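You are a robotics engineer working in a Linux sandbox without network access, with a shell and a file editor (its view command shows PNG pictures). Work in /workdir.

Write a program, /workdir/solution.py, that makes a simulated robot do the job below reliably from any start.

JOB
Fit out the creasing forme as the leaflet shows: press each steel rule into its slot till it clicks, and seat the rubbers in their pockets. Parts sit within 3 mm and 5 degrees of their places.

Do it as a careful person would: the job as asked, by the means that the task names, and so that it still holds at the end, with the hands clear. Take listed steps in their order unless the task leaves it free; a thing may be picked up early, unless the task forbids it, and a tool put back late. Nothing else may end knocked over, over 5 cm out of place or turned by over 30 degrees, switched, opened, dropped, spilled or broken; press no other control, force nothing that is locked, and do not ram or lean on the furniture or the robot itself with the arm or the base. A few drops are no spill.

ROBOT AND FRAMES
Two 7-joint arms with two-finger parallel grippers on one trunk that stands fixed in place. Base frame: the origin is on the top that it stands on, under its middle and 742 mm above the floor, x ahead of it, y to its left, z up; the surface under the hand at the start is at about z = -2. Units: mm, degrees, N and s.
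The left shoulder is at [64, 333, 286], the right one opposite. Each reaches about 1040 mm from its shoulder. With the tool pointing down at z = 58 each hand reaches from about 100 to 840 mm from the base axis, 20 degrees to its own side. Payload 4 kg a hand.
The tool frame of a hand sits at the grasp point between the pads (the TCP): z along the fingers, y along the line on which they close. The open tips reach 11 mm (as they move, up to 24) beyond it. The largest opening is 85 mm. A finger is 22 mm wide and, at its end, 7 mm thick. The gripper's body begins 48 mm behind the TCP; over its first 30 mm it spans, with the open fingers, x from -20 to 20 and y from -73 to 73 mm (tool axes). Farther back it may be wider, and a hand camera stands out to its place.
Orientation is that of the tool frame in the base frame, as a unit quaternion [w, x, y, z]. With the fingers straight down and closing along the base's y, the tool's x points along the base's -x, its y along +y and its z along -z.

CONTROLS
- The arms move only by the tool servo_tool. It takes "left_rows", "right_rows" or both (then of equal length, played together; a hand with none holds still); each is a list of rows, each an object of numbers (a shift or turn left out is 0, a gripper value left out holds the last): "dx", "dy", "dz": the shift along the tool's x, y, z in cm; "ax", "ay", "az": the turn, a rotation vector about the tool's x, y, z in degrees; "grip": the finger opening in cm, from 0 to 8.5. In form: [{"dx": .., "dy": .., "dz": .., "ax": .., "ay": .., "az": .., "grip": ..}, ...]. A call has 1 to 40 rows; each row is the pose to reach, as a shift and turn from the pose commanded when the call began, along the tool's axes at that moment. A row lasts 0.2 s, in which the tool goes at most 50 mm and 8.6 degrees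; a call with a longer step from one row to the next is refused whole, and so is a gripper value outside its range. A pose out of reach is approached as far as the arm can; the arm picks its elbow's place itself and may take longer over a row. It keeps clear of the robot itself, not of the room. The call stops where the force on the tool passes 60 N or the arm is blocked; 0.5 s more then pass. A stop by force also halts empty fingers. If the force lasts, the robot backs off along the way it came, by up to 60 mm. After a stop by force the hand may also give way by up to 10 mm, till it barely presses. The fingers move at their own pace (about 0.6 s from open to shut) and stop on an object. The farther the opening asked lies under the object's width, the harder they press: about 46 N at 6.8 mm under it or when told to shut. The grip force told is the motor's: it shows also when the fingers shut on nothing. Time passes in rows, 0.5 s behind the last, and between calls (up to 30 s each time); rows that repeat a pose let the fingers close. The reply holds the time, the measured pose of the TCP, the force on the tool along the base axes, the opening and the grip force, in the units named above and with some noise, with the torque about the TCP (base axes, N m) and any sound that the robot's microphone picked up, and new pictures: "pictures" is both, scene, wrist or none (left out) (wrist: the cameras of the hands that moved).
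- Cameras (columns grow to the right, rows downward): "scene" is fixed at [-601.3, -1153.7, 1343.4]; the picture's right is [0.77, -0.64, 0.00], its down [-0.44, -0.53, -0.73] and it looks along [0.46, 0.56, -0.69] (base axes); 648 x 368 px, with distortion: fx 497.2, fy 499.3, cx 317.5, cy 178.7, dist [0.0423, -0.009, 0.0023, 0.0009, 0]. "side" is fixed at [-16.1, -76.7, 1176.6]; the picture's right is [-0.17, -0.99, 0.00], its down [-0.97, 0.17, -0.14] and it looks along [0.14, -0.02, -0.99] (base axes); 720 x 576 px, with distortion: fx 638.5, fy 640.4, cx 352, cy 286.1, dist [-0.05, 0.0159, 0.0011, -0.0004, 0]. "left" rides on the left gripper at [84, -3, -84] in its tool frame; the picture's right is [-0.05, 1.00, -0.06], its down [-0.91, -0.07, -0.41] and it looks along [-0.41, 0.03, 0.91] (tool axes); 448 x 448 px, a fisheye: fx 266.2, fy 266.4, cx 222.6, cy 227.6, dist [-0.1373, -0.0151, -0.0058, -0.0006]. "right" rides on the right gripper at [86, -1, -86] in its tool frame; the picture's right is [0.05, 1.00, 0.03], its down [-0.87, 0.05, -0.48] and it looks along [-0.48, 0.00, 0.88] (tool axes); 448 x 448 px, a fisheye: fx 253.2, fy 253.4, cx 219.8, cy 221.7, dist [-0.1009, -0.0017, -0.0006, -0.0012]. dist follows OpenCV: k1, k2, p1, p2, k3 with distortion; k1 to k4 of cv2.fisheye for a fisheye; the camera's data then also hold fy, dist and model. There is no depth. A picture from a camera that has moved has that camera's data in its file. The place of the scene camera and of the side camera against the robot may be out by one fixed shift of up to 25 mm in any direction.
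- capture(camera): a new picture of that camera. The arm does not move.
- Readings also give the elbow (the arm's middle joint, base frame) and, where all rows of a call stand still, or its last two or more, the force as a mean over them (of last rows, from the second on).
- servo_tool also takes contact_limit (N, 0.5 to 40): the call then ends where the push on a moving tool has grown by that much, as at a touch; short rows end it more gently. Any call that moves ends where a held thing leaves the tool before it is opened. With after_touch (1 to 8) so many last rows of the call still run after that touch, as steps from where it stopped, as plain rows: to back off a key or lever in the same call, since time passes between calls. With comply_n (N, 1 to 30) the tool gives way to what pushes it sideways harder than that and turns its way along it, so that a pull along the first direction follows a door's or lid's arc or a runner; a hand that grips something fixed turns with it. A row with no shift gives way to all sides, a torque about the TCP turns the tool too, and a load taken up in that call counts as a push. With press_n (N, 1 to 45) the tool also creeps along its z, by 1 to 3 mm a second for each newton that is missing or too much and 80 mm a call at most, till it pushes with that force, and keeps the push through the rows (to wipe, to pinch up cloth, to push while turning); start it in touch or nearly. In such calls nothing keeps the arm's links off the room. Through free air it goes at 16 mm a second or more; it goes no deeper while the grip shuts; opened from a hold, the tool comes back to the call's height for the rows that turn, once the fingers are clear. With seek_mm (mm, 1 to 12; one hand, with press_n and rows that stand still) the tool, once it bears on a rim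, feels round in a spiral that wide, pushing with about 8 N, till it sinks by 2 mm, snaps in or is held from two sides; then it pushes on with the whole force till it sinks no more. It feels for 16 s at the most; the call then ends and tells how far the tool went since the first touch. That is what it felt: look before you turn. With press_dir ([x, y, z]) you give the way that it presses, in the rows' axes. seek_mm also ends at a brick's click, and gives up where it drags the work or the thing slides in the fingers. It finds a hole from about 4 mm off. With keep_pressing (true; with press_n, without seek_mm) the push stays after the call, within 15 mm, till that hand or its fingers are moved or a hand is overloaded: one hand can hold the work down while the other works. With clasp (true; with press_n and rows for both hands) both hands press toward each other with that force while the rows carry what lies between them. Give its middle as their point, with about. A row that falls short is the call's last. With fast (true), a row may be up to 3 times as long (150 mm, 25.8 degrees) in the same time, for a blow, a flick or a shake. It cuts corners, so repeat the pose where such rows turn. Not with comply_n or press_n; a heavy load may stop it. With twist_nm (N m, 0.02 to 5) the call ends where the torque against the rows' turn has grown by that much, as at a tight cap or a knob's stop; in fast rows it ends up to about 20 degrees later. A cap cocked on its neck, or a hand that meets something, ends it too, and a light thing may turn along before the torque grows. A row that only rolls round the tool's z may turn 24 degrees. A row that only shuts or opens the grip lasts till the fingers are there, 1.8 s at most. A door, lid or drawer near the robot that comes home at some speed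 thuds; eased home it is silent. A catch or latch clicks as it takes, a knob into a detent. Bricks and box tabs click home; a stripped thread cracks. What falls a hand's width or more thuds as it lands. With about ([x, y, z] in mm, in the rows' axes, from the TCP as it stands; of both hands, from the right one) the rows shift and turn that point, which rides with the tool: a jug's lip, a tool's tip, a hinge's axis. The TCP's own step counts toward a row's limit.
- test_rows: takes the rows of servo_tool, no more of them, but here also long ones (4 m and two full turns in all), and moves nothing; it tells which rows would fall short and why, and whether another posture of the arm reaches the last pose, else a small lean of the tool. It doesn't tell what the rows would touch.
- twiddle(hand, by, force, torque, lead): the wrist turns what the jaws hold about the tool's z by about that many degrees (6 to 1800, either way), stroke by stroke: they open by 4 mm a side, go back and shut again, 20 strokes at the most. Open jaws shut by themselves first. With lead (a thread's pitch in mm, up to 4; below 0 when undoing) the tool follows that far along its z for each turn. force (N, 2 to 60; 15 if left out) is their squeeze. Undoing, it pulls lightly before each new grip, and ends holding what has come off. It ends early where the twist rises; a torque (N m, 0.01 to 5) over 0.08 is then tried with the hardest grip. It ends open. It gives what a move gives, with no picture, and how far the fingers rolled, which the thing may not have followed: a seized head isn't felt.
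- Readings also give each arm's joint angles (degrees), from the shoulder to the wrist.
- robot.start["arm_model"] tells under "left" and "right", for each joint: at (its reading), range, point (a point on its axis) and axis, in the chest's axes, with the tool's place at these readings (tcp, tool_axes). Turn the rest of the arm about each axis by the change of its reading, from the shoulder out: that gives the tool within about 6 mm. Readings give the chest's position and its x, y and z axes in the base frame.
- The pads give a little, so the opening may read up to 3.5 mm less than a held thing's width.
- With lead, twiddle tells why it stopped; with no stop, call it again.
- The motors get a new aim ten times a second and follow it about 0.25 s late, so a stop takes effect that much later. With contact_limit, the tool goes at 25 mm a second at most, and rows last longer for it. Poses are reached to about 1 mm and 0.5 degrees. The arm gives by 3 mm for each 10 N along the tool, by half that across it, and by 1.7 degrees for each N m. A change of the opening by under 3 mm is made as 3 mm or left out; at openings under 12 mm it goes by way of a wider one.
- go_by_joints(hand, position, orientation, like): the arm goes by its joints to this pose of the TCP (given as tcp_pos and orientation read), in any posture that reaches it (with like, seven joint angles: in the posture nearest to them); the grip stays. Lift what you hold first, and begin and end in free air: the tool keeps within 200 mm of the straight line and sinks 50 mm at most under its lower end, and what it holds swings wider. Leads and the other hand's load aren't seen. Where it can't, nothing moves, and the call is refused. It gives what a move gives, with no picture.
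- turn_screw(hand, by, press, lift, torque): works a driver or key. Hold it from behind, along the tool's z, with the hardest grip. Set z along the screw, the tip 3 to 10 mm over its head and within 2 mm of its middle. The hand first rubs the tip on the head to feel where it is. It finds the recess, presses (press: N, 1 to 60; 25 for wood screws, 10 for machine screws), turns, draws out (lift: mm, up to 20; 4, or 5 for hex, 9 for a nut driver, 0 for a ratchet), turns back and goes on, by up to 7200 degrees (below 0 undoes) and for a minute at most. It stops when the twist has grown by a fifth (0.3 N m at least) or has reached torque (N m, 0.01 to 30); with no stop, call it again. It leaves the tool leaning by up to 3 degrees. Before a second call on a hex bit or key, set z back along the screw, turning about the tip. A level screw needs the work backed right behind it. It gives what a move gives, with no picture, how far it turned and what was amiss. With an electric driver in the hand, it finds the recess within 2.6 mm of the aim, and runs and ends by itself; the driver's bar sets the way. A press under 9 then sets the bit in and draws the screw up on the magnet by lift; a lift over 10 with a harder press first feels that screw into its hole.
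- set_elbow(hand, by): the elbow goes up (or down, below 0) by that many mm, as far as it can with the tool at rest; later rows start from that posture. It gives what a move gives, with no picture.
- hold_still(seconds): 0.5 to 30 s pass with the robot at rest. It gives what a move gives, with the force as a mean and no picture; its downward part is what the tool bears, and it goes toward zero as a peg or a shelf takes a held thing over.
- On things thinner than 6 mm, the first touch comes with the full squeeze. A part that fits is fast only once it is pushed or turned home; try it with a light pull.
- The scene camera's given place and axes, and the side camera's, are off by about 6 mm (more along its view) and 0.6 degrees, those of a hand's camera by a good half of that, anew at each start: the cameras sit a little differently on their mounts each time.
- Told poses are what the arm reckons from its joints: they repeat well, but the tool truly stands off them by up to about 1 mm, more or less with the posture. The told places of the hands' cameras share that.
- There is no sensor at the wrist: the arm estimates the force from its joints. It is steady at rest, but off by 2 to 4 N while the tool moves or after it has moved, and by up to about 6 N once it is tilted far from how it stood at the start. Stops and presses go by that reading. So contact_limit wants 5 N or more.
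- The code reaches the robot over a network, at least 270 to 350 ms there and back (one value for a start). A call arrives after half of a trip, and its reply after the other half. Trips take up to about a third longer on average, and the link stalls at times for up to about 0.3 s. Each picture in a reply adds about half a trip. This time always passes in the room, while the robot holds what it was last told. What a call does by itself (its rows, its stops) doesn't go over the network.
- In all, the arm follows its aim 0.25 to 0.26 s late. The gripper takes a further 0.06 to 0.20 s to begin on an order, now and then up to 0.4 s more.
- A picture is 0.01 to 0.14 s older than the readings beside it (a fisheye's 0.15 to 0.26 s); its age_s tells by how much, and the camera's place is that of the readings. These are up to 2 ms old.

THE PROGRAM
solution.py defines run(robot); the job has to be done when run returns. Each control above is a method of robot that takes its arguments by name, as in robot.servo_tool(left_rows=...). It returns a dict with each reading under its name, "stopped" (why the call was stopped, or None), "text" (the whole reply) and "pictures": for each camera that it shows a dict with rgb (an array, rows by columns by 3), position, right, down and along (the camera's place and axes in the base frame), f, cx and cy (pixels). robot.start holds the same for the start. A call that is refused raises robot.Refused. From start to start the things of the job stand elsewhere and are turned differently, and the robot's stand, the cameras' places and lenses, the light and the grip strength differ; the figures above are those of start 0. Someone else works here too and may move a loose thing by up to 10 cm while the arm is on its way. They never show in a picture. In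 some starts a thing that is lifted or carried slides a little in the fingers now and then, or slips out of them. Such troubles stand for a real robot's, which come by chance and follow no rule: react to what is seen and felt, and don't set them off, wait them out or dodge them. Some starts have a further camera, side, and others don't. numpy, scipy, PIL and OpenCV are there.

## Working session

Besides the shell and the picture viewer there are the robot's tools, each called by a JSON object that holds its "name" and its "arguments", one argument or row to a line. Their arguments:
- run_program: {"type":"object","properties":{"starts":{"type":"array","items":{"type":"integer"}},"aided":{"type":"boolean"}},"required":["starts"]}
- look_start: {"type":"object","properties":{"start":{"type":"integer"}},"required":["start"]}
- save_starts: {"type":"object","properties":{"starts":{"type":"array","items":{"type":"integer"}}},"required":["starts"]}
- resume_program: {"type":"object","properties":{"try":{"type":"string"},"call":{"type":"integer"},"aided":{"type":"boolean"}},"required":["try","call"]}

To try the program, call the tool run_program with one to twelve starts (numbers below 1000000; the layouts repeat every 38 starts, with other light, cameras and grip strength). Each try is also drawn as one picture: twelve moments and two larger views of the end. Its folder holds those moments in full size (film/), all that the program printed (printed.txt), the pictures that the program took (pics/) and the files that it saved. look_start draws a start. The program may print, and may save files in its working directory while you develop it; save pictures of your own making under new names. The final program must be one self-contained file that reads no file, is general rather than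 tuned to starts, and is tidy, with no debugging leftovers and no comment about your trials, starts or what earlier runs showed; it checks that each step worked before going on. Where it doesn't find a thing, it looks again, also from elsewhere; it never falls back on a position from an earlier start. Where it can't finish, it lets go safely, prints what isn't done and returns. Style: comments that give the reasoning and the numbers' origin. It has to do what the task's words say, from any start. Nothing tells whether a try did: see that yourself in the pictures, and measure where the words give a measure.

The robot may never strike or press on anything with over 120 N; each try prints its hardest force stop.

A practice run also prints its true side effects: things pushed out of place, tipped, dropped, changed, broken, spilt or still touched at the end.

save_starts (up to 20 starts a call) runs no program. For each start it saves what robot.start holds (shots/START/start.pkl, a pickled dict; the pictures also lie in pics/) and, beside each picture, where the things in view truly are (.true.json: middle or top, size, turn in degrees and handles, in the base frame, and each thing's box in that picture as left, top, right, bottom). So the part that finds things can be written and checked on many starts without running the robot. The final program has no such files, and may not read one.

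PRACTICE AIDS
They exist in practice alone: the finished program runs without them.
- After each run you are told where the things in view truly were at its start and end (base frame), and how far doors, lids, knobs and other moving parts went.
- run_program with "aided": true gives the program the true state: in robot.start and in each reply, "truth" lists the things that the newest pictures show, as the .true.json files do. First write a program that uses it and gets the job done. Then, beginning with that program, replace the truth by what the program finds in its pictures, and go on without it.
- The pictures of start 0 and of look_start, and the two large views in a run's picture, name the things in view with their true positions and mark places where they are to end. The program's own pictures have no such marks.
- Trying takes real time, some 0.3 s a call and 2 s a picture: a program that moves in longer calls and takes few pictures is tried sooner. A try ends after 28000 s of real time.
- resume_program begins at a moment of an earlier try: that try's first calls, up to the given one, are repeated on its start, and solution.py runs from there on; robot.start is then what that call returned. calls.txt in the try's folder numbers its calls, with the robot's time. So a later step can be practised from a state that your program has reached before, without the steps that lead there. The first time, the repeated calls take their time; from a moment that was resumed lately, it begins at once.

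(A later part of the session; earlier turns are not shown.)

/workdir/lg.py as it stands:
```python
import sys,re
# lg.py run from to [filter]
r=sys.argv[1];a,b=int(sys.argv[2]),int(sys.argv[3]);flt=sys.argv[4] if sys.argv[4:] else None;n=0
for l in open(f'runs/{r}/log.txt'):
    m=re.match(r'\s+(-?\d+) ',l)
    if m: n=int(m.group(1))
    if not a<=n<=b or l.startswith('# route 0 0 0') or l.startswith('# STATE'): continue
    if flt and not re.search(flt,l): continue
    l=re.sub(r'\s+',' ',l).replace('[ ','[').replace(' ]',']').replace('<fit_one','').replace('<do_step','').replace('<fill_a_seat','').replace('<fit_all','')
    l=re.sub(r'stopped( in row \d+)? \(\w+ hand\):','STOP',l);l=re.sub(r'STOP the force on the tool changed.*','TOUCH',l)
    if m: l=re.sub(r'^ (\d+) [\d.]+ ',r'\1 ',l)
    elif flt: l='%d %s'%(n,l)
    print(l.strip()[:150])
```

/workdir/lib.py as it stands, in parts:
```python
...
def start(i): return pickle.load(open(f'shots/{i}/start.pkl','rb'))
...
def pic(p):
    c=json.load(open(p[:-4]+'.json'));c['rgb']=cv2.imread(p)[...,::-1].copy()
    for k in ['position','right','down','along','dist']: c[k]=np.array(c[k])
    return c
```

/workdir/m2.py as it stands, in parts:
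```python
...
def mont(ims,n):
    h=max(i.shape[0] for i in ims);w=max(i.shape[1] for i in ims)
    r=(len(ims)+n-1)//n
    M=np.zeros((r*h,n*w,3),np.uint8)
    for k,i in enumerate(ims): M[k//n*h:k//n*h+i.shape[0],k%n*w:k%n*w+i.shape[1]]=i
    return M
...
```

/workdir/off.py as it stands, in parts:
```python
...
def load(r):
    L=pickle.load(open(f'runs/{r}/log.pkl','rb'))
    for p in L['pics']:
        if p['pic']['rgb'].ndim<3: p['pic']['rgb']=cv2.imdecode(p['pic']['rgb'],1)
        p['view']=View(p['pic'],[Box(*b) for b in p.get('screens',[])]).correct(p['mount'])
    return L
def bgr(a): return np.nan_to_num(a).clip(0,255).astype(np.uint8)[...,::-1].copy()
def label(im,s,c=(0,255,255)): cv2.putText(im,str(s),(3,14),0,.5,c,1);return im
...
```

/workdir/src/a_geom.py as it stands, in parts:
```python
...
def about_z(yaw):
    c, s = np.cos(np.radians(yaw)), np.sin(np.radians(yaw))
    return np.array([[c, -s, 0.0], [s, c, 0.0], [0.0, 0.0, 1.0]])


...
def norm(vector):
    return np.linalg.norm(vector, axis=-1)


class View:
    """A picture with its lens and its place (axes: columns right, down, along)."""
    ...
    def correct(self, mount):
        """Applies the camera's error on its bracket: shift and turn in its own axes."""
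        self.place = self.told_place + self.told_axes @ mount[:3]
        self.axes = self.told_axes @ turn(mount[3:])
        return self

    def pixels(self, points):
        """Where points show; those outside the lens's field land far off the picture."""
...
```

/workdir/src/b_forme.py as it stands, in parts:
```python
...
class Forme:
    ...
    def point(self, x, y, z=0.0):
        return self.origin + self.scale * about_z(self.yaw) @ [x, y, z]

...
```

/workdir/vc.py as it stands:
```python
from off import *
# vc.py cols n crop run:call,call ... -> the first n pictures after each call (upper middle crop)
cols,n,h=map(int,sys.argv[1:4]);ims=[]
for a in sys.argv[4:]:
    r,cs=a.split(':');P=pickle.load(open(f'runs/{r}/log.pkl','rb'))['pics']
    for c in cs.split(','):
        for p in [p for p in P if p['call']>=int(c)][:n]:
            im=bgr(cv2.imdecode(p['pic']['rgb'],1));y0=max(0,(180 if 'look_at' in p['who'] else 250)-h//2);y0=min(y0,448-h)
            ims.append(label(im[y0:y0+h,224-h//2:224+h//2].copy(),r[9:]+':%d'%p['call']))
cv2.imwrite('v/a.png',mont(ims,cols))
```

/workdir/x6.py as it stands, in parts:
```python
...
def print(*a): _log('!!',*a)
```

View /workdir/v/bench.png

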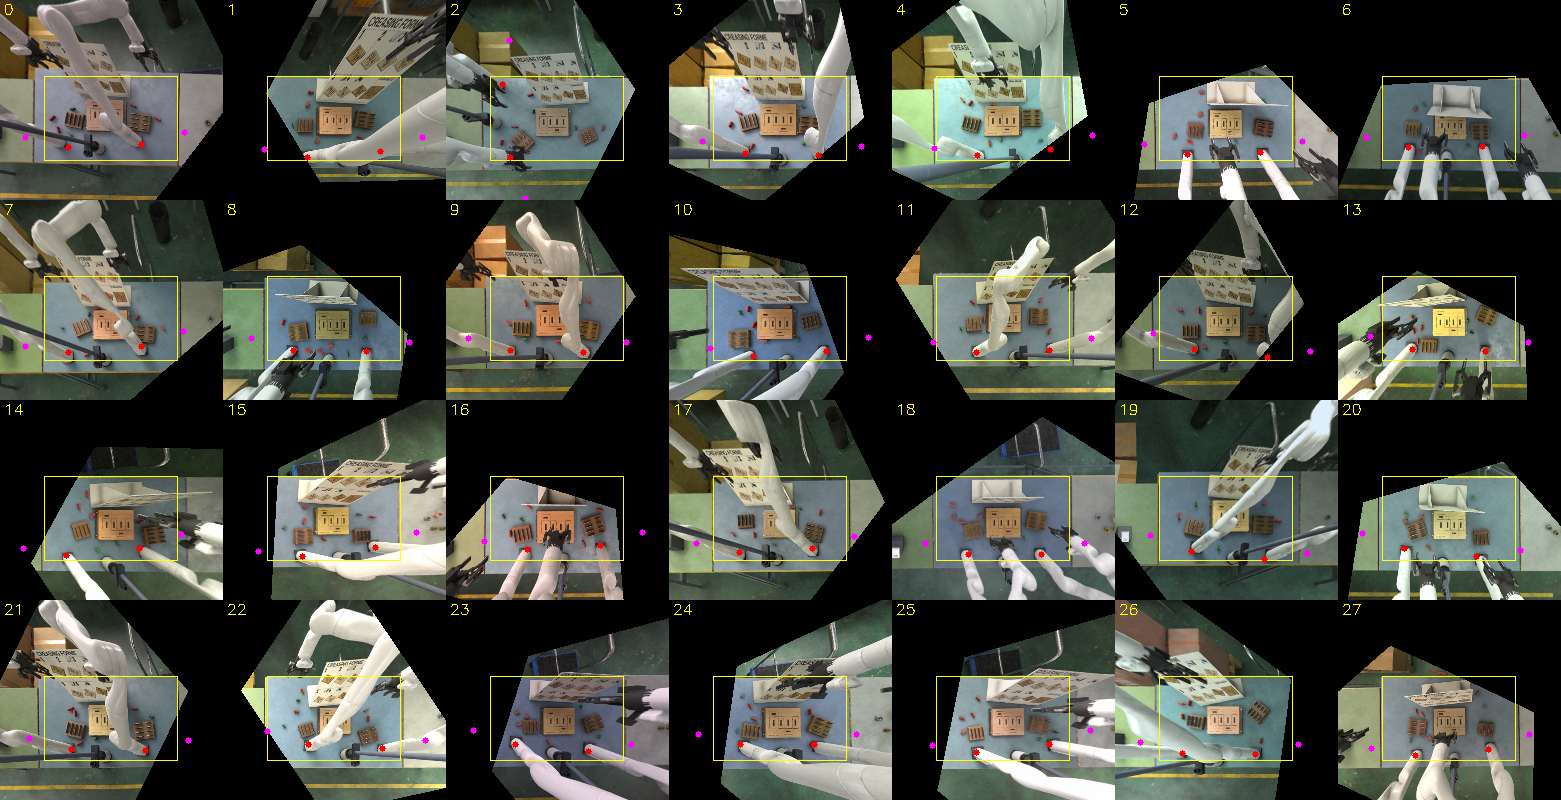

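```bash
cd /workdir && python3 lg.py 023_start9 1853 1858 "leg|STOP" ; cat > m10.py <<'E'
from off import *
L=pickle.load(open('runs/023_start9/log.pkl','rb'));P=[p for p in L['pics'] if p['forme'] is not None];f=Forme(P[-1]['forme']);print(f.pose)
ims=[]
for tgt in [(650,-350,200),(650,450,150)]:
    T=f.origin+about_z(f.yaw)@tgt
    def q(p):
        d=T-p['pic']['position'];return -d@p['pic']['along']/norm(d)+abs(d[2])/norm(d)*.7
    p=min(P,key=q);pic=dict(p['pic']);pic['rgb']=cv2.imdecode(pic['rgb'],1);v=View(pic).correct(p['mount']);im=cv2.resize(bgr(v.rgb),None,fx=1.5,fy=1.5)
    print((v.place-f.origin)@about_z(f.yaw))
    for z in (0,100,200,300,400):
        Q=f.point(0,0,-18)+np.array([(520,y,z) for y in range(-900,900,20)])@about_z(f.yaw).T;px=v.pixels(Q);px=px[px[:,0]>0]
        cv2.polylines(im,[np.int32(px*1.5)],False,(0,255,255) if z!=300 else (0,0,255))
    ims.append(im)
cv2.imwrite('v/b.png',mont(ims,2))
E
python3 m10.py
```

```text
1854 r go_by_joints<leg<travel [890.1 -338. 89.2] y-0.1 t30 g 85.2 0 F [0 0 1]
1856 r go_by_joints<leg<travel [882.1 -380.3 76.8] y25.3 t45 g 85.2 0 F [-7 3 12]
1857 r go_by_joints<leg<leg [613.2 -692.1 281.6] y-15.0 t29 g 85.2 0 F [0 0 1]
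1858 r go_by_joints<leg<leg [156.2 -712.8 453.2] y-75.9 t0 g 85.2 0 F [3 1 1]
[337.49 -72.6   14.81   1.38   1.07]
[-172.5  -229.85  186.47]
[-163.08  259.11  191.66]
```

View /workdir/v/b.png

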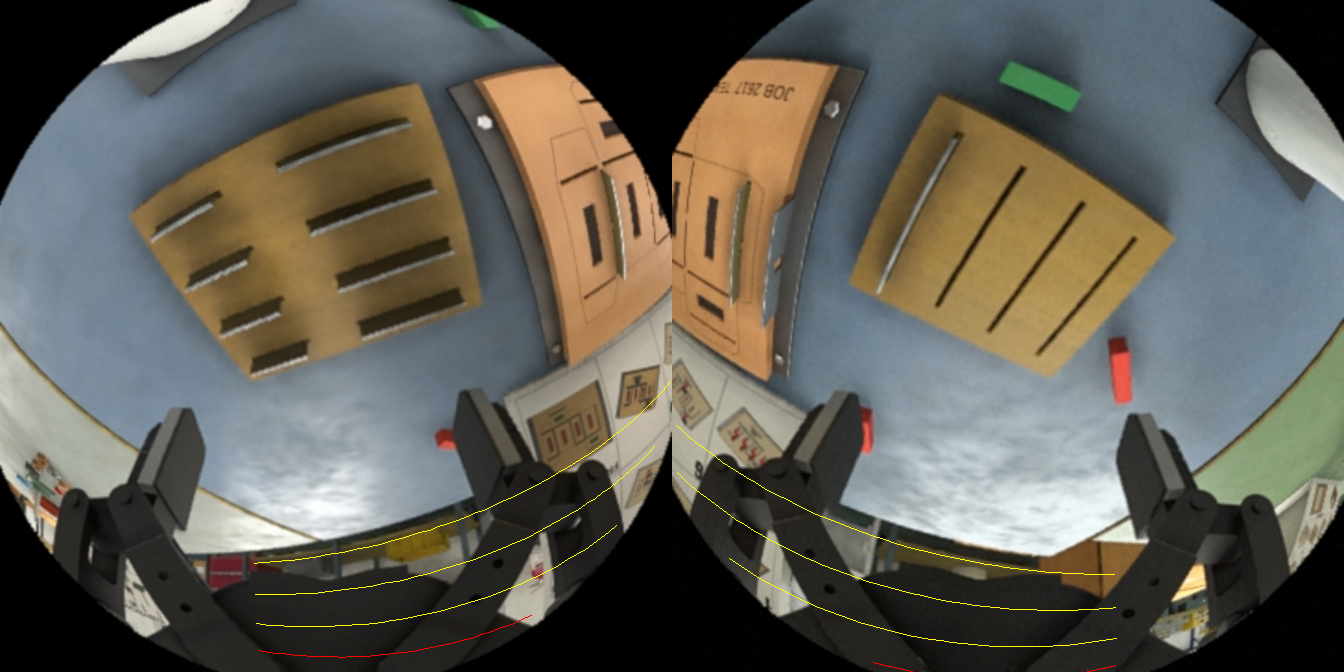

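```bash
cd /workdir && cat > m10.py <<'E'
from off import *
Ls=pickle.load(open('layouts.pkl','rb'));ims=[]
for i in (9,19,23,26):
    f=Forme(Ls[i]['forme']);v=View(start(i)['pictures']['scene']);im=bgr(v.rgb)
    for z in (0,100,200,300):
        Q=f.point(0,0,-18)+np.array([(530,y,z) for y in range(-900,900,20)])@about_z(f.yaw).T;px=v.pixels(Q);px=px[px[:,0]>0]
        cv2.polylines(im,[np.int32(px)],False,(0,255,255) if z!=300 else (0,0,255))
    for y in (-340,400):
        Q=f.point(0,0,-18)+np.array([(530,y,z) for z in range(-740,301,20)])@about_z(f.yaw).T;px=v.pixels(Q);px=px[px[:,0]>0]
        cv2.polylines(im,[np.int32(px)],False,(255,255,0))
    ims.append(label(cv2.resize(im,(600,400)),i))
cv2.imwrite('v/b.png',mont(ims,2))
E
python3 m10.py
```

```text
(no output)
```

View /workdir/v/b.png

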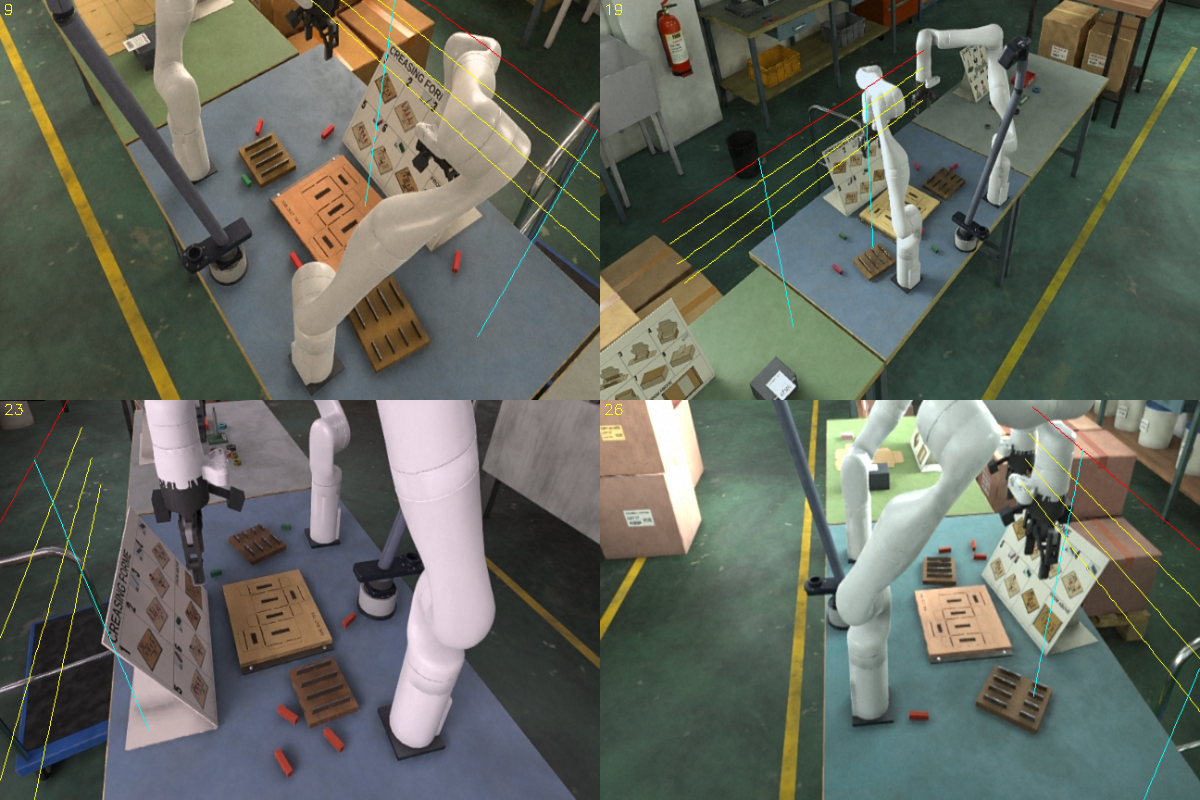

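```bash
cd /workdir && python3 lg.py 023_start1 1432 1444 | cut -c1-120 | sed 's/go_by_joints<//'; python3 lg.py 023_start1 1475 1479| cut -c1-120; F="PLAN|SEEN|Setback|SHORT|DRAG|STOP|TOUCH|TEST|no view"; python3 lg.py 023_start8 1467 1700 "$F" | cut -c1-115 | uniq -f1;  python3 lg.py 023_start8 1810 1990 "PLAN|SHORT|DRAG|stopped" | cut -c1-115 | uniq -f1
```

```text
1432 l grip<take [439.4 128.8 33.9] y-15.4 t20 g 46.4 18 F [2 0 0]
1433 l move<take [438.7 128.6 48.3] y-15.4 t20 g 46.4 18 F [1 -1 -1]
1434 l move<take [439.1 128.6 93.8] y-15.5 t20 g 46.4 18 F [1 -1 0]
# route 0.06 0.06 0 1.1544476353785527
1435 l leg<travel [443.8 129. 117.6] y-15.4 t19 g 46.4 18 F [2 -2 -1]
1436 l leg<leg [401.7 109.5 82.4] y32.0 t40 g 46.4 18 F [1 0 -1]
1437 l leg<leg [360.6 53.1 114.] y88.2 t67 g 46.4 18 F [0 2 0]
1438 l leg<travel [358.8 62.8 88.6] y85.4 t70 g 46.4 18 F [-1 1 1]
1439 picture 268 put<_test_put HELD eject [-6.43 0.6 21.89] yaw -0 tilt 179
# SEAT (0, 24, 0) [-0.3 -0.23 -0.]
1440 l move<settle<put [358.5 60.9 40.2] y84.8 t69 g 46.4 18 F [-1 0 6]
1441 l move<settle<put [358.3 61. 39.7] y85.3 t69 g 46.4 18 F [-2 1 14]
1442 l move<settle<put [358.2 60.9 40.2] y85.3 t69 g 46.4 18 F [-2 0 20]
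!! Setback with a red rubber: the arm falls short of a pose
1443 l move<let_go [358.2 60.9 39.3] y85.6 t68 g 46.4 18 F [0 0 2] TOUCH
1444 l grip<let_go [358.2 60.8 39.5] y84.9 t68 g 54.4 0 F [-1 2 2]
1475 picture 276 take
# SEEN [0. 0. 0.] 0.0 0.0 0
1476 r move<settle<take [359.8 69.5 49.3] y84.2 t70 g 60.0 0 F [1 4 2]
1477 r move<settle<take [358.8 67.7 48.3] y84.2 t70 g 60.0 0 F [1 4 1]
1478 r move<settle<take [358.3 69. 48.3] y85.3 t70 g 60.0 0 F [2 3 1]
1479 r move<settle<take [358.4 69.4 42.3] y85.6 t70 g 60.0 0 F [0 4 2] TOUCH
!! Setback with a red rubber: the hand met something on its way
1467 !! Setback with a red rubber: TEST drop
1468 # PLAN red right [72.83 77.6 5.81] [0. 0. 1.] 0 0 -10 [3.54 0. 23.9] 23.864340190602242
1472 # SEEN [-1.2 1.27 0.] -0.4471634383719021 1.0 0.13886214939001232
1483 # SHORT red 4.950761890227817 4.950761890227817 [-8.28 -1.6 -3.57]
1488 !! Setback with a red rubber: a rubber wasn't felt to sink into its pocket
1489 # PLAN red right [76.82 183.99 5.81] [0. 0. 1.] 0 180 0 [0. 0. 22.36] 23.864340190602242
1493 # SEEN [-1.26 1.07 0.] 0.23652952485070955 1.0 0.0019480854522474279
1501 !! Setback with a red rubber: the hand met something on its way
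1521 # PLAN red right [184.41 32.22 15.39] [-0.5 0.87 0.] 0 270 70 [0. 22.05 14.1] 61.475190149973564
1525 # SEEN [0.15 -0.5 0.] -6.477356184946814 0.71875 0.04659622191313771
1540 # SHORT red 2.8403177418580583 -0.1596822581419417 [0.5 -2.27 1.83]
1545 # TEST ok red
1545 # PLAN red left [326.88 415.88 5.81] [0. 0. 1.] 0 180 0 [0. 0. 22.36] 23.864340190602242
1554 # SEEN [-1.62 0.54 0.] 0.3466788134089427 1.0 0.07229770191520066
1561 !! Setback with a red rubber: TEST drop
1569 # PLAN red left [375.84 231.98 3.84] [0. 1. -0.] 180 90 60 [-0. 18.77 -16.63] 61.43475079417601
1573 # SEEN [-0.44 0.1 0.] -0.2454606516200819 1.0 -0.2763999600765347
1583 !! Setback with a red rubber: the hand met something on its way
1647 # PLAN red left [324. 65.92 23.61] [-0. -0. 1.] 0 0 0 [-10.86 0. 22.36] 23.864340190602242
1650 # SEEN [1.16 -1.34 0.] -0.1820094098835625 0.6 0.06068335679414362
1652 !! Setback with a red rubber: the hand met something on its way
1660 # PLAN red left [309.24 38.01 23.61] [-0. 0. 1.] 0 0 0 [0. 0. 22.36] 23.864340190602242
1663 # SEEN [0.19 -1.24 0.] 0.2544338454041508 0.96 0.2579568679992356
1674 # SHORT red 1.1662624746894963 1.1662624746894963 [-0.04 -0.53 -1.17]
1679 # TEST ok red
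1679 # PLAN red left [724.53 306.23 5.81] [0. 0. 1.] 0 0 0 [0. 0. 22.36] 23.864340190602242
1685 # SEEN [0. 0. 0.] 0.0 0.0 0
1685 !! Setback with a red rubber: a part isn't where it was
1698 # no view [874.63 306.19 12.9] a place is out of reach
1816 # PLAN red right [324.53 66.25 21.65] [0. 1. -0.] 180 270 -20 [-0. 14.63 -20.13] 61.475190149973564
1830 r go_by_joints<leg<_test_put [275.6 27.7 92.5] y-173.0 t33 g 45.1 0 F [-1 0 -1] STOP the held thing left the t
1830 !! Setback with a red rubber: the arm was stopped on its way
1842 # PLAN red right [299.01 57.35 23.63] [-0. -0. 1.] 0 0 0 [0. 0. 22.35] 23.874045635993653
1855 r move<touch<put [318.9 49.6 48.1] y-178.5 t0 g 11.5 24 F [0 0 1] TOUCH
1857 # SHORT red 4.96845036640422 4.168450366404215 [5.71 3.82 -4.17]
1873 # PLAN red right [312. 53.08 23.63] [-0. 0. 1.] 0 0 0 [0. 0. 22.35] 23.874045635993653
1885 r move<touch<put [317.7 50.1 46.1] y-178.7 t0 g 11.2 28 F [2 1 1] TOUCH
1887 # SHORT red 3.068618232919924 3.1686182329199255 [5.99 3.61 -3.17]
1904 # PLAN red left [310.1 52.6 23.63] [0. -0. 1.] 0 0 0 [0. 0. 22.35] 23.874045635993653
1922 l move<touch<put [319.3 48.8 45.8] y-178.5 t0 g 11.2 37 F [1 -2 0] TOUCH
1924 # SHORT red 2.9870649406613623 3.187064940661365 [4.79 2.42 -3.19]
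1939 # PLAN red left [312.29 50.9 23.61] [-0. -0. 1.] 0 180 0 [0. 0. 22.36] 23.864340190602242
1951 l move<touch<put [318.4 49.6 45.8] y1.1 t0 g 11.5 26 F [3 -2 0] TOUCH
1953 # SHORT red 2.7665874356881375 2.9665874356881403 [-1.99 7.44 -2.97]
1976 # PLAN red left [316.94 43.7 23.61] [0. 0. -1.] 180 0 0 [0. -0. -22.36] 23.864340190602242
1989 # DRAG [730.96 -69.43 5.82] [0. 0. 1.] [1.39 19.95 0.]
```

```bash
cd /workdir && python3 lg.py 023_start6 2190 2195 "leg|OTHER"| cut -c1-200; python3 lg.py 023_start6 2258 2267 | cut -c1-130;  python3 lg.py 023_start6 2278 2283 | cut -c1-130; python3 lg.py 023_start8 1328 1338 | cut -c1-130; grep -h REFUSED runs/023*/log.txt | sed 's/  */ /g' | cut -c10-40 | paste - - - -
```

```text
2191 l go_by_joints<leg<leg [269. 576.9 222.8] y-84.5 t25 g 14.5 0 F [0 0 0]
2192 l go_by_joints<leg<leg [275.4 586.3 457.3] y-89.1 t11 g 14.5 0 F [-1 -2 0]
2193 l go_by_joints<leg<leg [690. 419.2 601.7] y-94.1 t67 g 14.5 0 F [0 0 -1]
2194 l go_by_joints<leg<leg [862.3 143.5 668.7] y71.9 t93 g 14.5 0 F [0 0 0]
2194 # OTHER POSTURE [-10.37 33.77 -34.31 58.6 -77.55 6.46 72.14] [8. 30. 3.6 59.5 -98.6 20.1 72.9]
2195 l go_by_joints<leg<leg [755.4 -212.7 393.8] y64.9 t61 g 14.5 0 F [0 0 0]
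2258 l go_by_joints<leg<travel [159.4 563.8 261.2] y40.9 t27 g 85.1 0 F [-3 -2 2]
2259 l go_by_joints<leg<leg [229.7 243.1 347.4] y-19.7 t34 g 85.1 0 F [-1 -2 1]
2260 l go_by_joints<leg<leg [15.8 227.6 426.9] y-83.4 t37 g 85.1 0 F [1 -1 0]
2261 l go_by_joints<leg<leg [-128.8 5. 239.5] y-58.1 t29 g 85.1 0 F [1 0 1]
2262 l go_by_joints<leg<leg [-42.6 -265.9 83.2] y-45.0 t45 g 85.1 0 F [0 0 0]
2263 picture 660 look_at<look_round<look_for_rule
2264 l go_by_joints<leg<travel [-39.1 -262.4 83.2] y-47.0 t45 g 85.1 0 F [0 -1 1]
2265 picture 661 look_at<look_round<look_for_rule
# no view [35.93 -343.26 10.65] no clear way for the arm
# stands [286.9 -340.5 13.39] []
# stands [253.22 -341.34 13.39] []
# stands [219.53 -342.17 13.39] []
# stands [185.84 -343. 13.39] []
# stands [337.23 -16.68 13.17] []
# stands [243.63 -15.66 13.17] []
# stands [336.01 -129. 13.17] []
# stands [242.4 -127.98 13.17] []
# plate [37.14 -294.38 23.44 28.33 -16.41 -47.46] 0.29880553
# TEST FAILED short no clear way for the arm
2266 l move<back_off<let_go [-38.9 -262.5 104.1] y-46.9 t45 g 85.1 0 F [0 -1 -1]
# PLAN red right [46.52 246.62 3.14] [0. 0. 1.] 0 180 -20 [-5.73 0. 24.92] 23.232888969086964
!! Setback with a red rubber: no clear way for the arm
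2267 l move<back_off<let_go [-38.9 -262.5 103.8] y-46.9 t45 g 85.1 0 F [0 0 -1]
# PLAN red right [46.52 246.62 3.14] [0. 0. 1.] 0 180 -20 [-5.73 0. 24.92] 23.232888969086964
!! Setback with a red rubber: no clear way for the arm
2278 l grip<take [38.5 232.8 28.1] y-118.3 t30 g 10.8 25 F [-2 -2 2]
2279 l move<take [38.6 233. 41.8] y-118.3 t30 g 10.8 26 F [-1 -1 0]
2280 l move<take [39.1 233. 87.9] y-118.3 t30 g 10.8 25 F [0 -2 1]
2281 l go_by_joints<leg<_test_put [126.2 113.1 202.5] y-142.7 t19 g 10.8 26 F [-1 -1 1]
2282 l grip<_test_put [126.3 112.1 202.1] y-142.7 t19 g 20.7 0 F [-1 0 1] thud, thud
!! Setback with a red rubber: TEST drop
2283 l move<back_off<let_go [126.3 112.1 202.1] y-142.7 t19 g 20.7 0 F [-1 0 1]
# PLAN red left [909.49 553.51 3.13] [0. 0. 1.] 0 270 45 [0. 7.46 21.34] 58.75356334188453
1328 r grip<take [156.1 -712.8 452.7] y-75.9 t0 g 13.4 0 F [2 0 -1]
# route 0.06 0.06 25 18.320224634987696
1329 r go_by_joints<leg<travel [-176.1 -746.3 651.5] y-76.1 t54 g 13.4 0 F [2 2 -2]
1330 r go_by_joints<leg<leg [260.7 -875.1 696.8] y-55.7 t65 g 13.4 0 F [4 1 1]
1331 r go_by_joints<leg<leg [692. -571.8 733.8] y-92.3 t76 g 13.4 0 F [4 -1 2]
1332 r go_by_joints<leg<leg [732.9 29.1 758.5] y-79.9 t87 g 13.4 0 F [3 -2 1]
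# REFUSED [245.43 488.84 764.44] [51.55 27.95 25.09 41.49 36.64 36.29 -90.45] [94.6 38.34 27.33 32.27 35.93 23.6 -124.02]
1333 r go_by_joints<leg<leg [547.3 307. 765.] y-57.7 t92 g 13.4 0 F [2 -2 1]
# REFUSED [245.43 488.84 764.44] [73.07 33.14 26.21 36.88 36.28 29.94 -107.24] [94.6 38.34 27.33 32.27 35.93 23.6 -124.02]
1334 r go_by_joints<leg<leg [408. 414.3 764.3] y-45.2 t95 g 13.4 0 F [2 -1 0]
# REFUSED [245.43 488.84 764.44] [83.84 35.74 26.77 34.57 36.11 26.77 -115.63] [94.6 38.34 27.33 32.27 35.93 23.6 -124.02]
1335 r move<settle<leg [249.6 486.5 764.8] y-31.9 t97 g 13.4 0 F [0 -1 0]
1336 r move<settle<leg [248.5 487.1 764.8] y-31.8 t97 g 13.4 0 F [1 -1 0]
1337 r move<settle<leg [248.5 487.1 764.7] y-31.8 t97 g 13.4 0 F [1 -1 0]
!! Setback with a short rule: the arm falls short of a pose
1338 r move<back_off<let_go [248.5 487.1 764.8] y-31.8 t97 g 13.4 0 F [1 -1 0]
# PLAN short right [180.73 314.55 16.66] [0. 0. 1.] 0 180 30 [6.69 -0. 29.71] 13.979007605998943
 [399.17 1.45 192.95] [ 20.52 5	 [399.17 1.45 192.95] [ 21.92 5	 [300. -0. 130.] [ 41.5 30.32 -	 [300. -0. 130.] [ 22.95 51.87 
 [300. -0. 130.] [ 13.68 62.64 	 [493.18 112.41 525.84] [ -8.11	 [299.54 171.63 104.31] [ 42.8 	 [ -62.46 -362.27 725.18] [ 43.
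 [ 129.99 -188.71 708.87] [ 43.	 [ -62.46 -362.27 725.18] [ 40.	 [192.4 250.15 130.87] [ 60.77 	 [190.59 325.22 90.42] [ 60.77 
 [190.59 325.22 90.42] [ 66.49 	 [698.56 -65.06 726.83] [-26.36	 [447.51 -13.67 117.88] [ 14.2 	 [320.62 10.07 155.72] [ 9.18 3
 [245.43 488.84 764.44] [ 51.55	 [245.43 488.84 764.44] [ 73.07	 [245.43 488.84 764.44] [ 83.84	 [334.6 -41.71 221.82] [ 47.32 
 [ 486.52 -173.24 267.7 ] [ 47.	 [289.32 -88.06 120.22] [ -8.1 		
```

```bash
cd /workdir && python3 vc.py 4 1 330 023_start1:1439,1445,1452,1475 023_start8:1478,1498,1580,1950; python3 lg.py 023_start8 1475 1484 | cut -c1-130; python3 lg.py 023_start8 1499 1502 | cut -c1-130;  python3 lg.py 023_start8 1581 1584 | cut -c1-130
```

```text
1475 r grip<take [73.1 81.9 30.2] y64.3 t10 g 11.2 27 F [2 2 0]
1476 r move<take [73. 82.4 43.6] y64.3 t10 g 11.2 27 F [2 1 -1]
1477 r move<take [73.5 82. 90.] y64.3 t10 g 11.2 27 F [4 1 1]
1478 r go_by_joints<leg<travel [322.3 49.5 105.4] y1.8 t10 g 11.2 27 F [-1 1 -1]
1479 picture 376 put<_test_put HELD eject [0.97 0.41 24.6] yaw 0 tilt 0
# SEAT (0, 84, 0) [0.09 0.27 0.]
1480 r move<settle<put [321.5 49.5 53.5] y1.4 t10 g 11.2 27 F [2 4 0]
1481 r move<touch<put [322. 50.1 50.] y1.4 t10 g 11.2 27 F [0 1 2] TOUCH
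1482 r press<put<_test_put [320.8 50.6 50.] y1.9 t10 g 11.2 27 F [3 1 7]
1483 r press<put<_test_put [314.4 51.4 50.] y1.9 t10 g 11.2 26 F [1 -2 8]
# SHORT red 4.950761890227817 4.950761890227817 [-8.28 -1.6 -3.57]
1484 r press<put<_test_put [314.5 51.5 50.] y1.9 t10 g 11.2 27 F [0 -3 12]
1499 r go_by_joints<leg<travel [319.1 49.5 102.8] y-178.5 t0 g 11.2 26 F [1 1 -2]
1500 picture 378 put<_test_put HELD eject [0.16 -0.5 21.8] yaw 1 tilt 0
# SEAT (0, 84, 0) [-0.17 -0.13 0.]
1501 r move<settle<put [318.9 50.1 63.7] y-178.4 t0 g 11.2 26 F [2 2 0] TOUCH
!! Setback with a red rubber: the hand met something on its way
1502 r move<let_go [318.9 50.2 63.7] y-178.4 t0 g 11.2 26 F [1 1 0] TOUCH
1581 l go_by_joints<leg<travel [320.8 29.9 97.8] y91.8 t60 g 48.0 16 F [4 0 -2]
1582 picture 392 put<_test_put HELD eject [-5.48 -0.39 24.09] yaw 0 tilt 180
# SEAT (0, 84, 0) [-0.16 -0.02 0.]
1583 l move<settle<put [319.9 29.7 74.] y91.7 t60 g 48.0 16 F [2 0 3] TOUCH
!! Setback with a red rubber: the hand met something on its way
1584 l move<let_go [319.9 29.4 73.9] y91.6 t60 g 48.0 16 F [2 0 2] TOUCH
```

View /workdir/v/a.png

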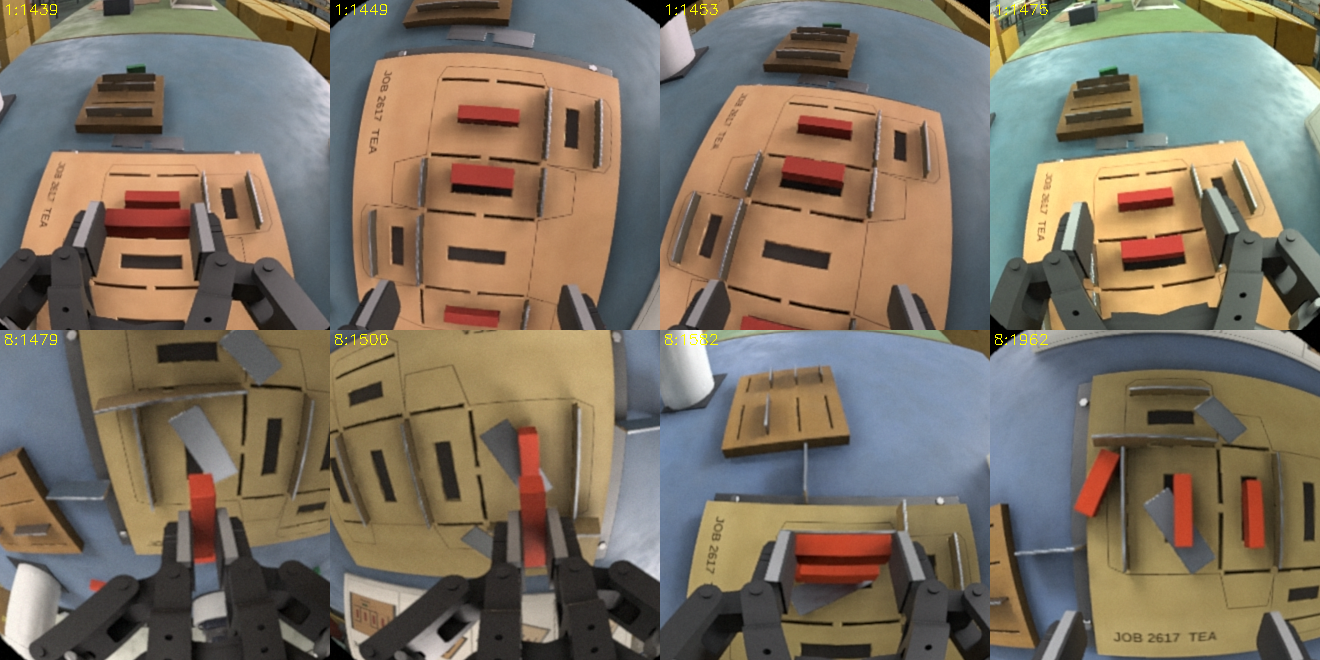

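```bash
cd /workdir && wc -l src/*.py && cat build.sh xb.sh && cat ed.py && cat src/a_geom.py
```

```text
  216 src/a_geom.py
  167 src/b_forme.py
   51 src/c1_leaflet.py
  138 src/c2_parts.py
  134 src/c3_strays.py
   98 src/d_kin.py
  247 src/e_arm.py
  253 src/f_cell.py
  161 src/g_plan.py
  251 src/h_job.py
 1716 total
cat src/a_geom.py dbg.py src/[b-z]*.py > solution.py; python3 -m py_compile solution.py
cat src/a_geom.py dbg.py src/[b-z]*.py state.py $1 > solution.py; python3 -m py_compile solution.py
def sub(f,a,b):
    f='src/'+f if not f.startswith('dbg') else f
    s=open(f).read();assert s.count(a)==1,(f,a,s.count(a));open(f,'w').write(s.replace(a,b))
def between(f,a,b,new):
    f='src/'+f;s=open(f).read();i=s.index(a);j=s.index(b,i+1) if b else len(s);open(f,'w').write(s[:i]+new+s[j:])
import collections
import itertools

import cv2
import numpy as np
from scipy import ndimage
from scipy.optimize import least_squares
from scipy.spatial.transform import Rotation

UP = np.array([0.0, 0.0, 1.0])


class Trouble(Exception):
    """A step didn't work out."""


# ---------------------------------------------------------------- geometry

def turn(vector):
    """Rotation matrix of a rotation vector in degrees."""
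    return Rotation.from_rotvec(np.asarray(vector, float), degrees=True).as_matrix()


def turn_of(matrix):
    """Rotation vector, in degrees, of a rotation matrix."""
    return Rotation.from_matrix(matrix).as_rotvec(degrees=True)


def about_z(yaw):
    c, s = np.cos(np.radians(yaw)), np.sin(np.radians(yaw))
    return np.array([[c, -s, 0.0], [s, c, 0.0], [0.0, 0.0, 1.0]])


def heading(yaw):
    return about_z(yaw)[:, 0]


def yaw_of(vector):
    return np.degrees(np.arctan2(vector[1], vector[0]))


def wrap(angle, period=360.0):
    return (angle + period / 2) % period - period / 2


def norm(vector):
    return np.linalg.norm(vector, axis=-1)


class View:
    """A picture with its lens and its place (axes: columns right, down, along)."""

    def __init__(self, picture, screens=()):
        self.rgb = picture["rgb"].astype(np.float32)
        self.screens = list(screens)  # the parts of the hand that stand in the picture
        self.focal = np.array([picture["f"], picture.get("fy", picture["f"])])
        self.centre = np.array([picture["cx"], picture["cy"]])
        self.dist = np.r_[picture.get("dist", []), np.zeros(5)]
        self.fisheye = picture.get("model") == "fisheye"
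        self.told_place = self.place = np.array(picture["position"], float)
        axes = np.array([picture["right"], picture["down"], picture["along"]], float).T
        self.told_axes = self.axes = Rotation.from_matrix(axes).as_matrix()

    def correct(self, mount):
        """Applies the camera's error on its bracket: shift and turn in its own axes."""
        self.place = self.told_place + self.told_axes @ mount[:3]
        self.axes = self.told_axes @ turn(mount[3:])
        return self

    def pixels(self, points):
        """Where points show; those outside the lens's field land far off the picture."""
        x, y, z = np.moveaxis((np.asarray(points) - self.place) @ self.axes, -1, 0)
        k = self.dist
        radius = np.hypot(x, y) + 1e-9
        angle = np.arctan2(radius, z)
        if self.fisheye:
            a2 = angle ** 2
            gain = angle * (1 + a2 * (k[0] + a2 * (k[1] + a2 * (k[2] + a2 * k[3])))) / radius
            u, v = x * gain, y * gain
        else:
            a, b = x / np.maximum(z, 1e-3), y / np.maximum(z, 1e-3)
            r2 = a * a + b * b
            gain = 1 + r2 * (k[0] + r2 * (k[1] + r2 * k[4]))
            u = a * gain + 2 * k[2] * a * b + k[3] * (r2 + 2 * a * a)
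            v = b * gain + k[2] * (r2 + 2 * b * b) + 2 * k[3] * a * b
        inside = angle < (1.08 if self.fisheye else 0.9)
        return np.where(inside[..., None], np.stack([u, v], -1) * self.focal + self.centre, -1e3)

    def sample(self, points, image=None):
        """The picture's values at points in space; NaN where it doesn't show them."""
        image = self.rgb if image is None else image
        at = self.pixels(points).astype(np.float32)
        flat = at.reshape(-1, at.shape[-2], 2)
        values = cv2.remap(image, flat, None, cv2.INTER_LINEAR, borderValue=(np.nan,) * 4)
        return values.reshape(at.shape[:-1] + image.shape[2:])

    def grain(self, points, direction):
        """Millimetres per pixel at points, along a direction."""
        return 1 / np.maximum(norm(self.pixels(points + direction) - self.pixels(points)), 0.05)

    def shows(self, points, screens, margin=0.0):
        """Whether points lie in the picture with nothing known in front of them."""
        at = self.pixels(points)
        shown = ((at > 0) & (at < np.array(self.rgb.shape[1::-1]) - 1)).all(-1)
        for screen in [*screens, *self.screens]:
            shown &= ~screen.hides(self.place, points, margin)
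        return shown


class Box:
    """A cuboid: a part, a rack or an obstacle."""

    def __init__(self, centre, axes, size, kind=None):
        self.centre, self.axes, self.size = np.array(centre, float), axes, np.array(size, float)
        self.kind = kind
        self.yaw = yaw_of(axes[:, 0])
        self.top = self.centre[2] + abs(axes[2]) @ self.size / 2

    def local(self, points):
        return (points - self.centre) @ self.axes

    def distance(self, points):
        """Distance from the surface, below zero inside."""
        beyond = abs(self.local(points)) - self.size / 2
        return norm(np.maximum(beyond, 0)) + np.minimum(beyond.max(-1), 0)

    def hides(self, eye, points, margin=0.0):
        """Whether the sight lines from the eye to the points pass through the box."""
        start, way = self.local(eye), (points - eye) @ self.axes + 1e-9
        edge = np.sign(way) * (self.size / 2 + margin)
        enter, leave = ((-edge - start) / way).max(-1), ((edge - start) / way).min(-1)
        return np.maximum(enter, 0) < np.minimum(leave, 1)

    def moved(self, shift, yaw=0.0):
        return Box(self.centre + shift, about_z(yaw) @ self.axes, self.size, self.kind)

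    def rolled(self, angle):
        """The same solid, with its axes named anew by quarter turns about its length."""
        roll = turn([angle, 0, 0])
        return Box(self.centre, self.axes @ roll, abs(self.size @ roll), self.kind)

    def resting(self):
        """The same solid, described so that its z points up."""
        return max(map(self.rolled, (0, 90, 180, 270)), key=lambda box: box.axes[2, 2])

    def levelled(self):
        """A side that seems to slope by less than 7 mm and 18 degrees is in truth lying flat."""
        axes = self.axes
        for k in range(3):
            slope = axes[2, k]
            if abs(slope) < min(0.3, 7 / self.size[k]):
                hinge = np.cross(UP, axes[:, k])
                axes = turn(np.degrees(np.arcsin(slope)) * hinge / norm(hinge)) @ axes
        return Box(self.centre, axes, self.size, self.kind)

    def is_under(self, point):
        return self.hides(point + 100 * UP, point - 100 * UP)


class Rod:
    """A cylinder with round ends, as an obstacle."""

    def __init__(self, start, end, radius):
        self.start, self.way, self.radius = np.array(start, float), np.subtract(end, start), radius
        self.top = max(start[2], end[2]) + radius

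    def distance(self, points):
        share = np.clip((points - self.start) @ self.way / (self.way @ self.way), 0, 1)
        return norm(points - self.start - share[..., None] * self.way) - self.radius


def plan_grid(z, step, xs=(-80, 1080), ys=(-850, 850)):
    """Points of a level plane; by default all of the bench that the hands reach."""
    x, y = np.meshgrid(np.arange(*xs, step), np.arange(*ys, step), indexing="ij")
    return np.stack([x, y, np.full(x.shape, z)], -1)


def blobs(mask, grid, least, most):
    """The grid points of each connected patch whose number of cells is in the range."""
    labels, _ = ndimage.label(mask)
    patches = (grid[cut][labels[cut] == n] for n, cut in enumerate(ndimage.find_objects(labels), 1))
    return [points for points in patches if least <= len(points) <= most]


def steepest(profiles):
    """For each row, where it rises most (to a fraction of a sample) and its slope there."""
    slopes = ndimage.gaussian_filter1d(profiles, 2.5, axis=1, order=1, mode="nearest")
    last = slopes.shape[1] - 1
    peak = np.clip(slopes.argmax(1), 1, last - 1)
    before, top, after = (slopes[np.arange(len(slopes)), peak + k] for k in (-1, 0, 1))
    fraction = np.clip(0.5 * (before - after) / np.minimum(before - 2 * top + after, -1e-6), -1, 1)
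    return peak + fraction, top * ((peak > 2) & (peak < last - 2))


def robust_fit(misses, spread, noise=0.4):
    """The change, of about the given spreads, that best removes misses in spite of outliers."""
    spread = np.array(spread, float)

    def terms(x, tolerance):
        miss = misses(x * spread) / tolerance
        return np.r_[np.sign(miss) * np.sqrt(np.log1p(miss ** 2)), x]
    x = np.zeros(len(spread))
    for tolerance in (5 * noise, noise):
        x = least_squares(terms, x, args=(tolerance,), xtol=1e-4, ftol=1e-5).x
    return x * spread


def narrow_in(score, guesses, spread, keep=15):
    """A random search that scatters ever closer round its best rows: (the best one, its score)."""
    chance = np.random.default_rng(0)
    for share in (1, 1, 0.7, 0.5, 0.3, 0.2, 0.1, 0):
        scores = np.concatenate([score(rows) for rows in np.array_split(guesses, len(guesses) // 5000 + 1)])
        best = guesses[np.argsort(-scores)[:keep]]
        draws = best[np.arange(20 * keep) % len(best)]
        guesses = np.vstack([best, draws + share * chance.normal(0, spread, draws.shape)])
    return best[0], scores.max()
```

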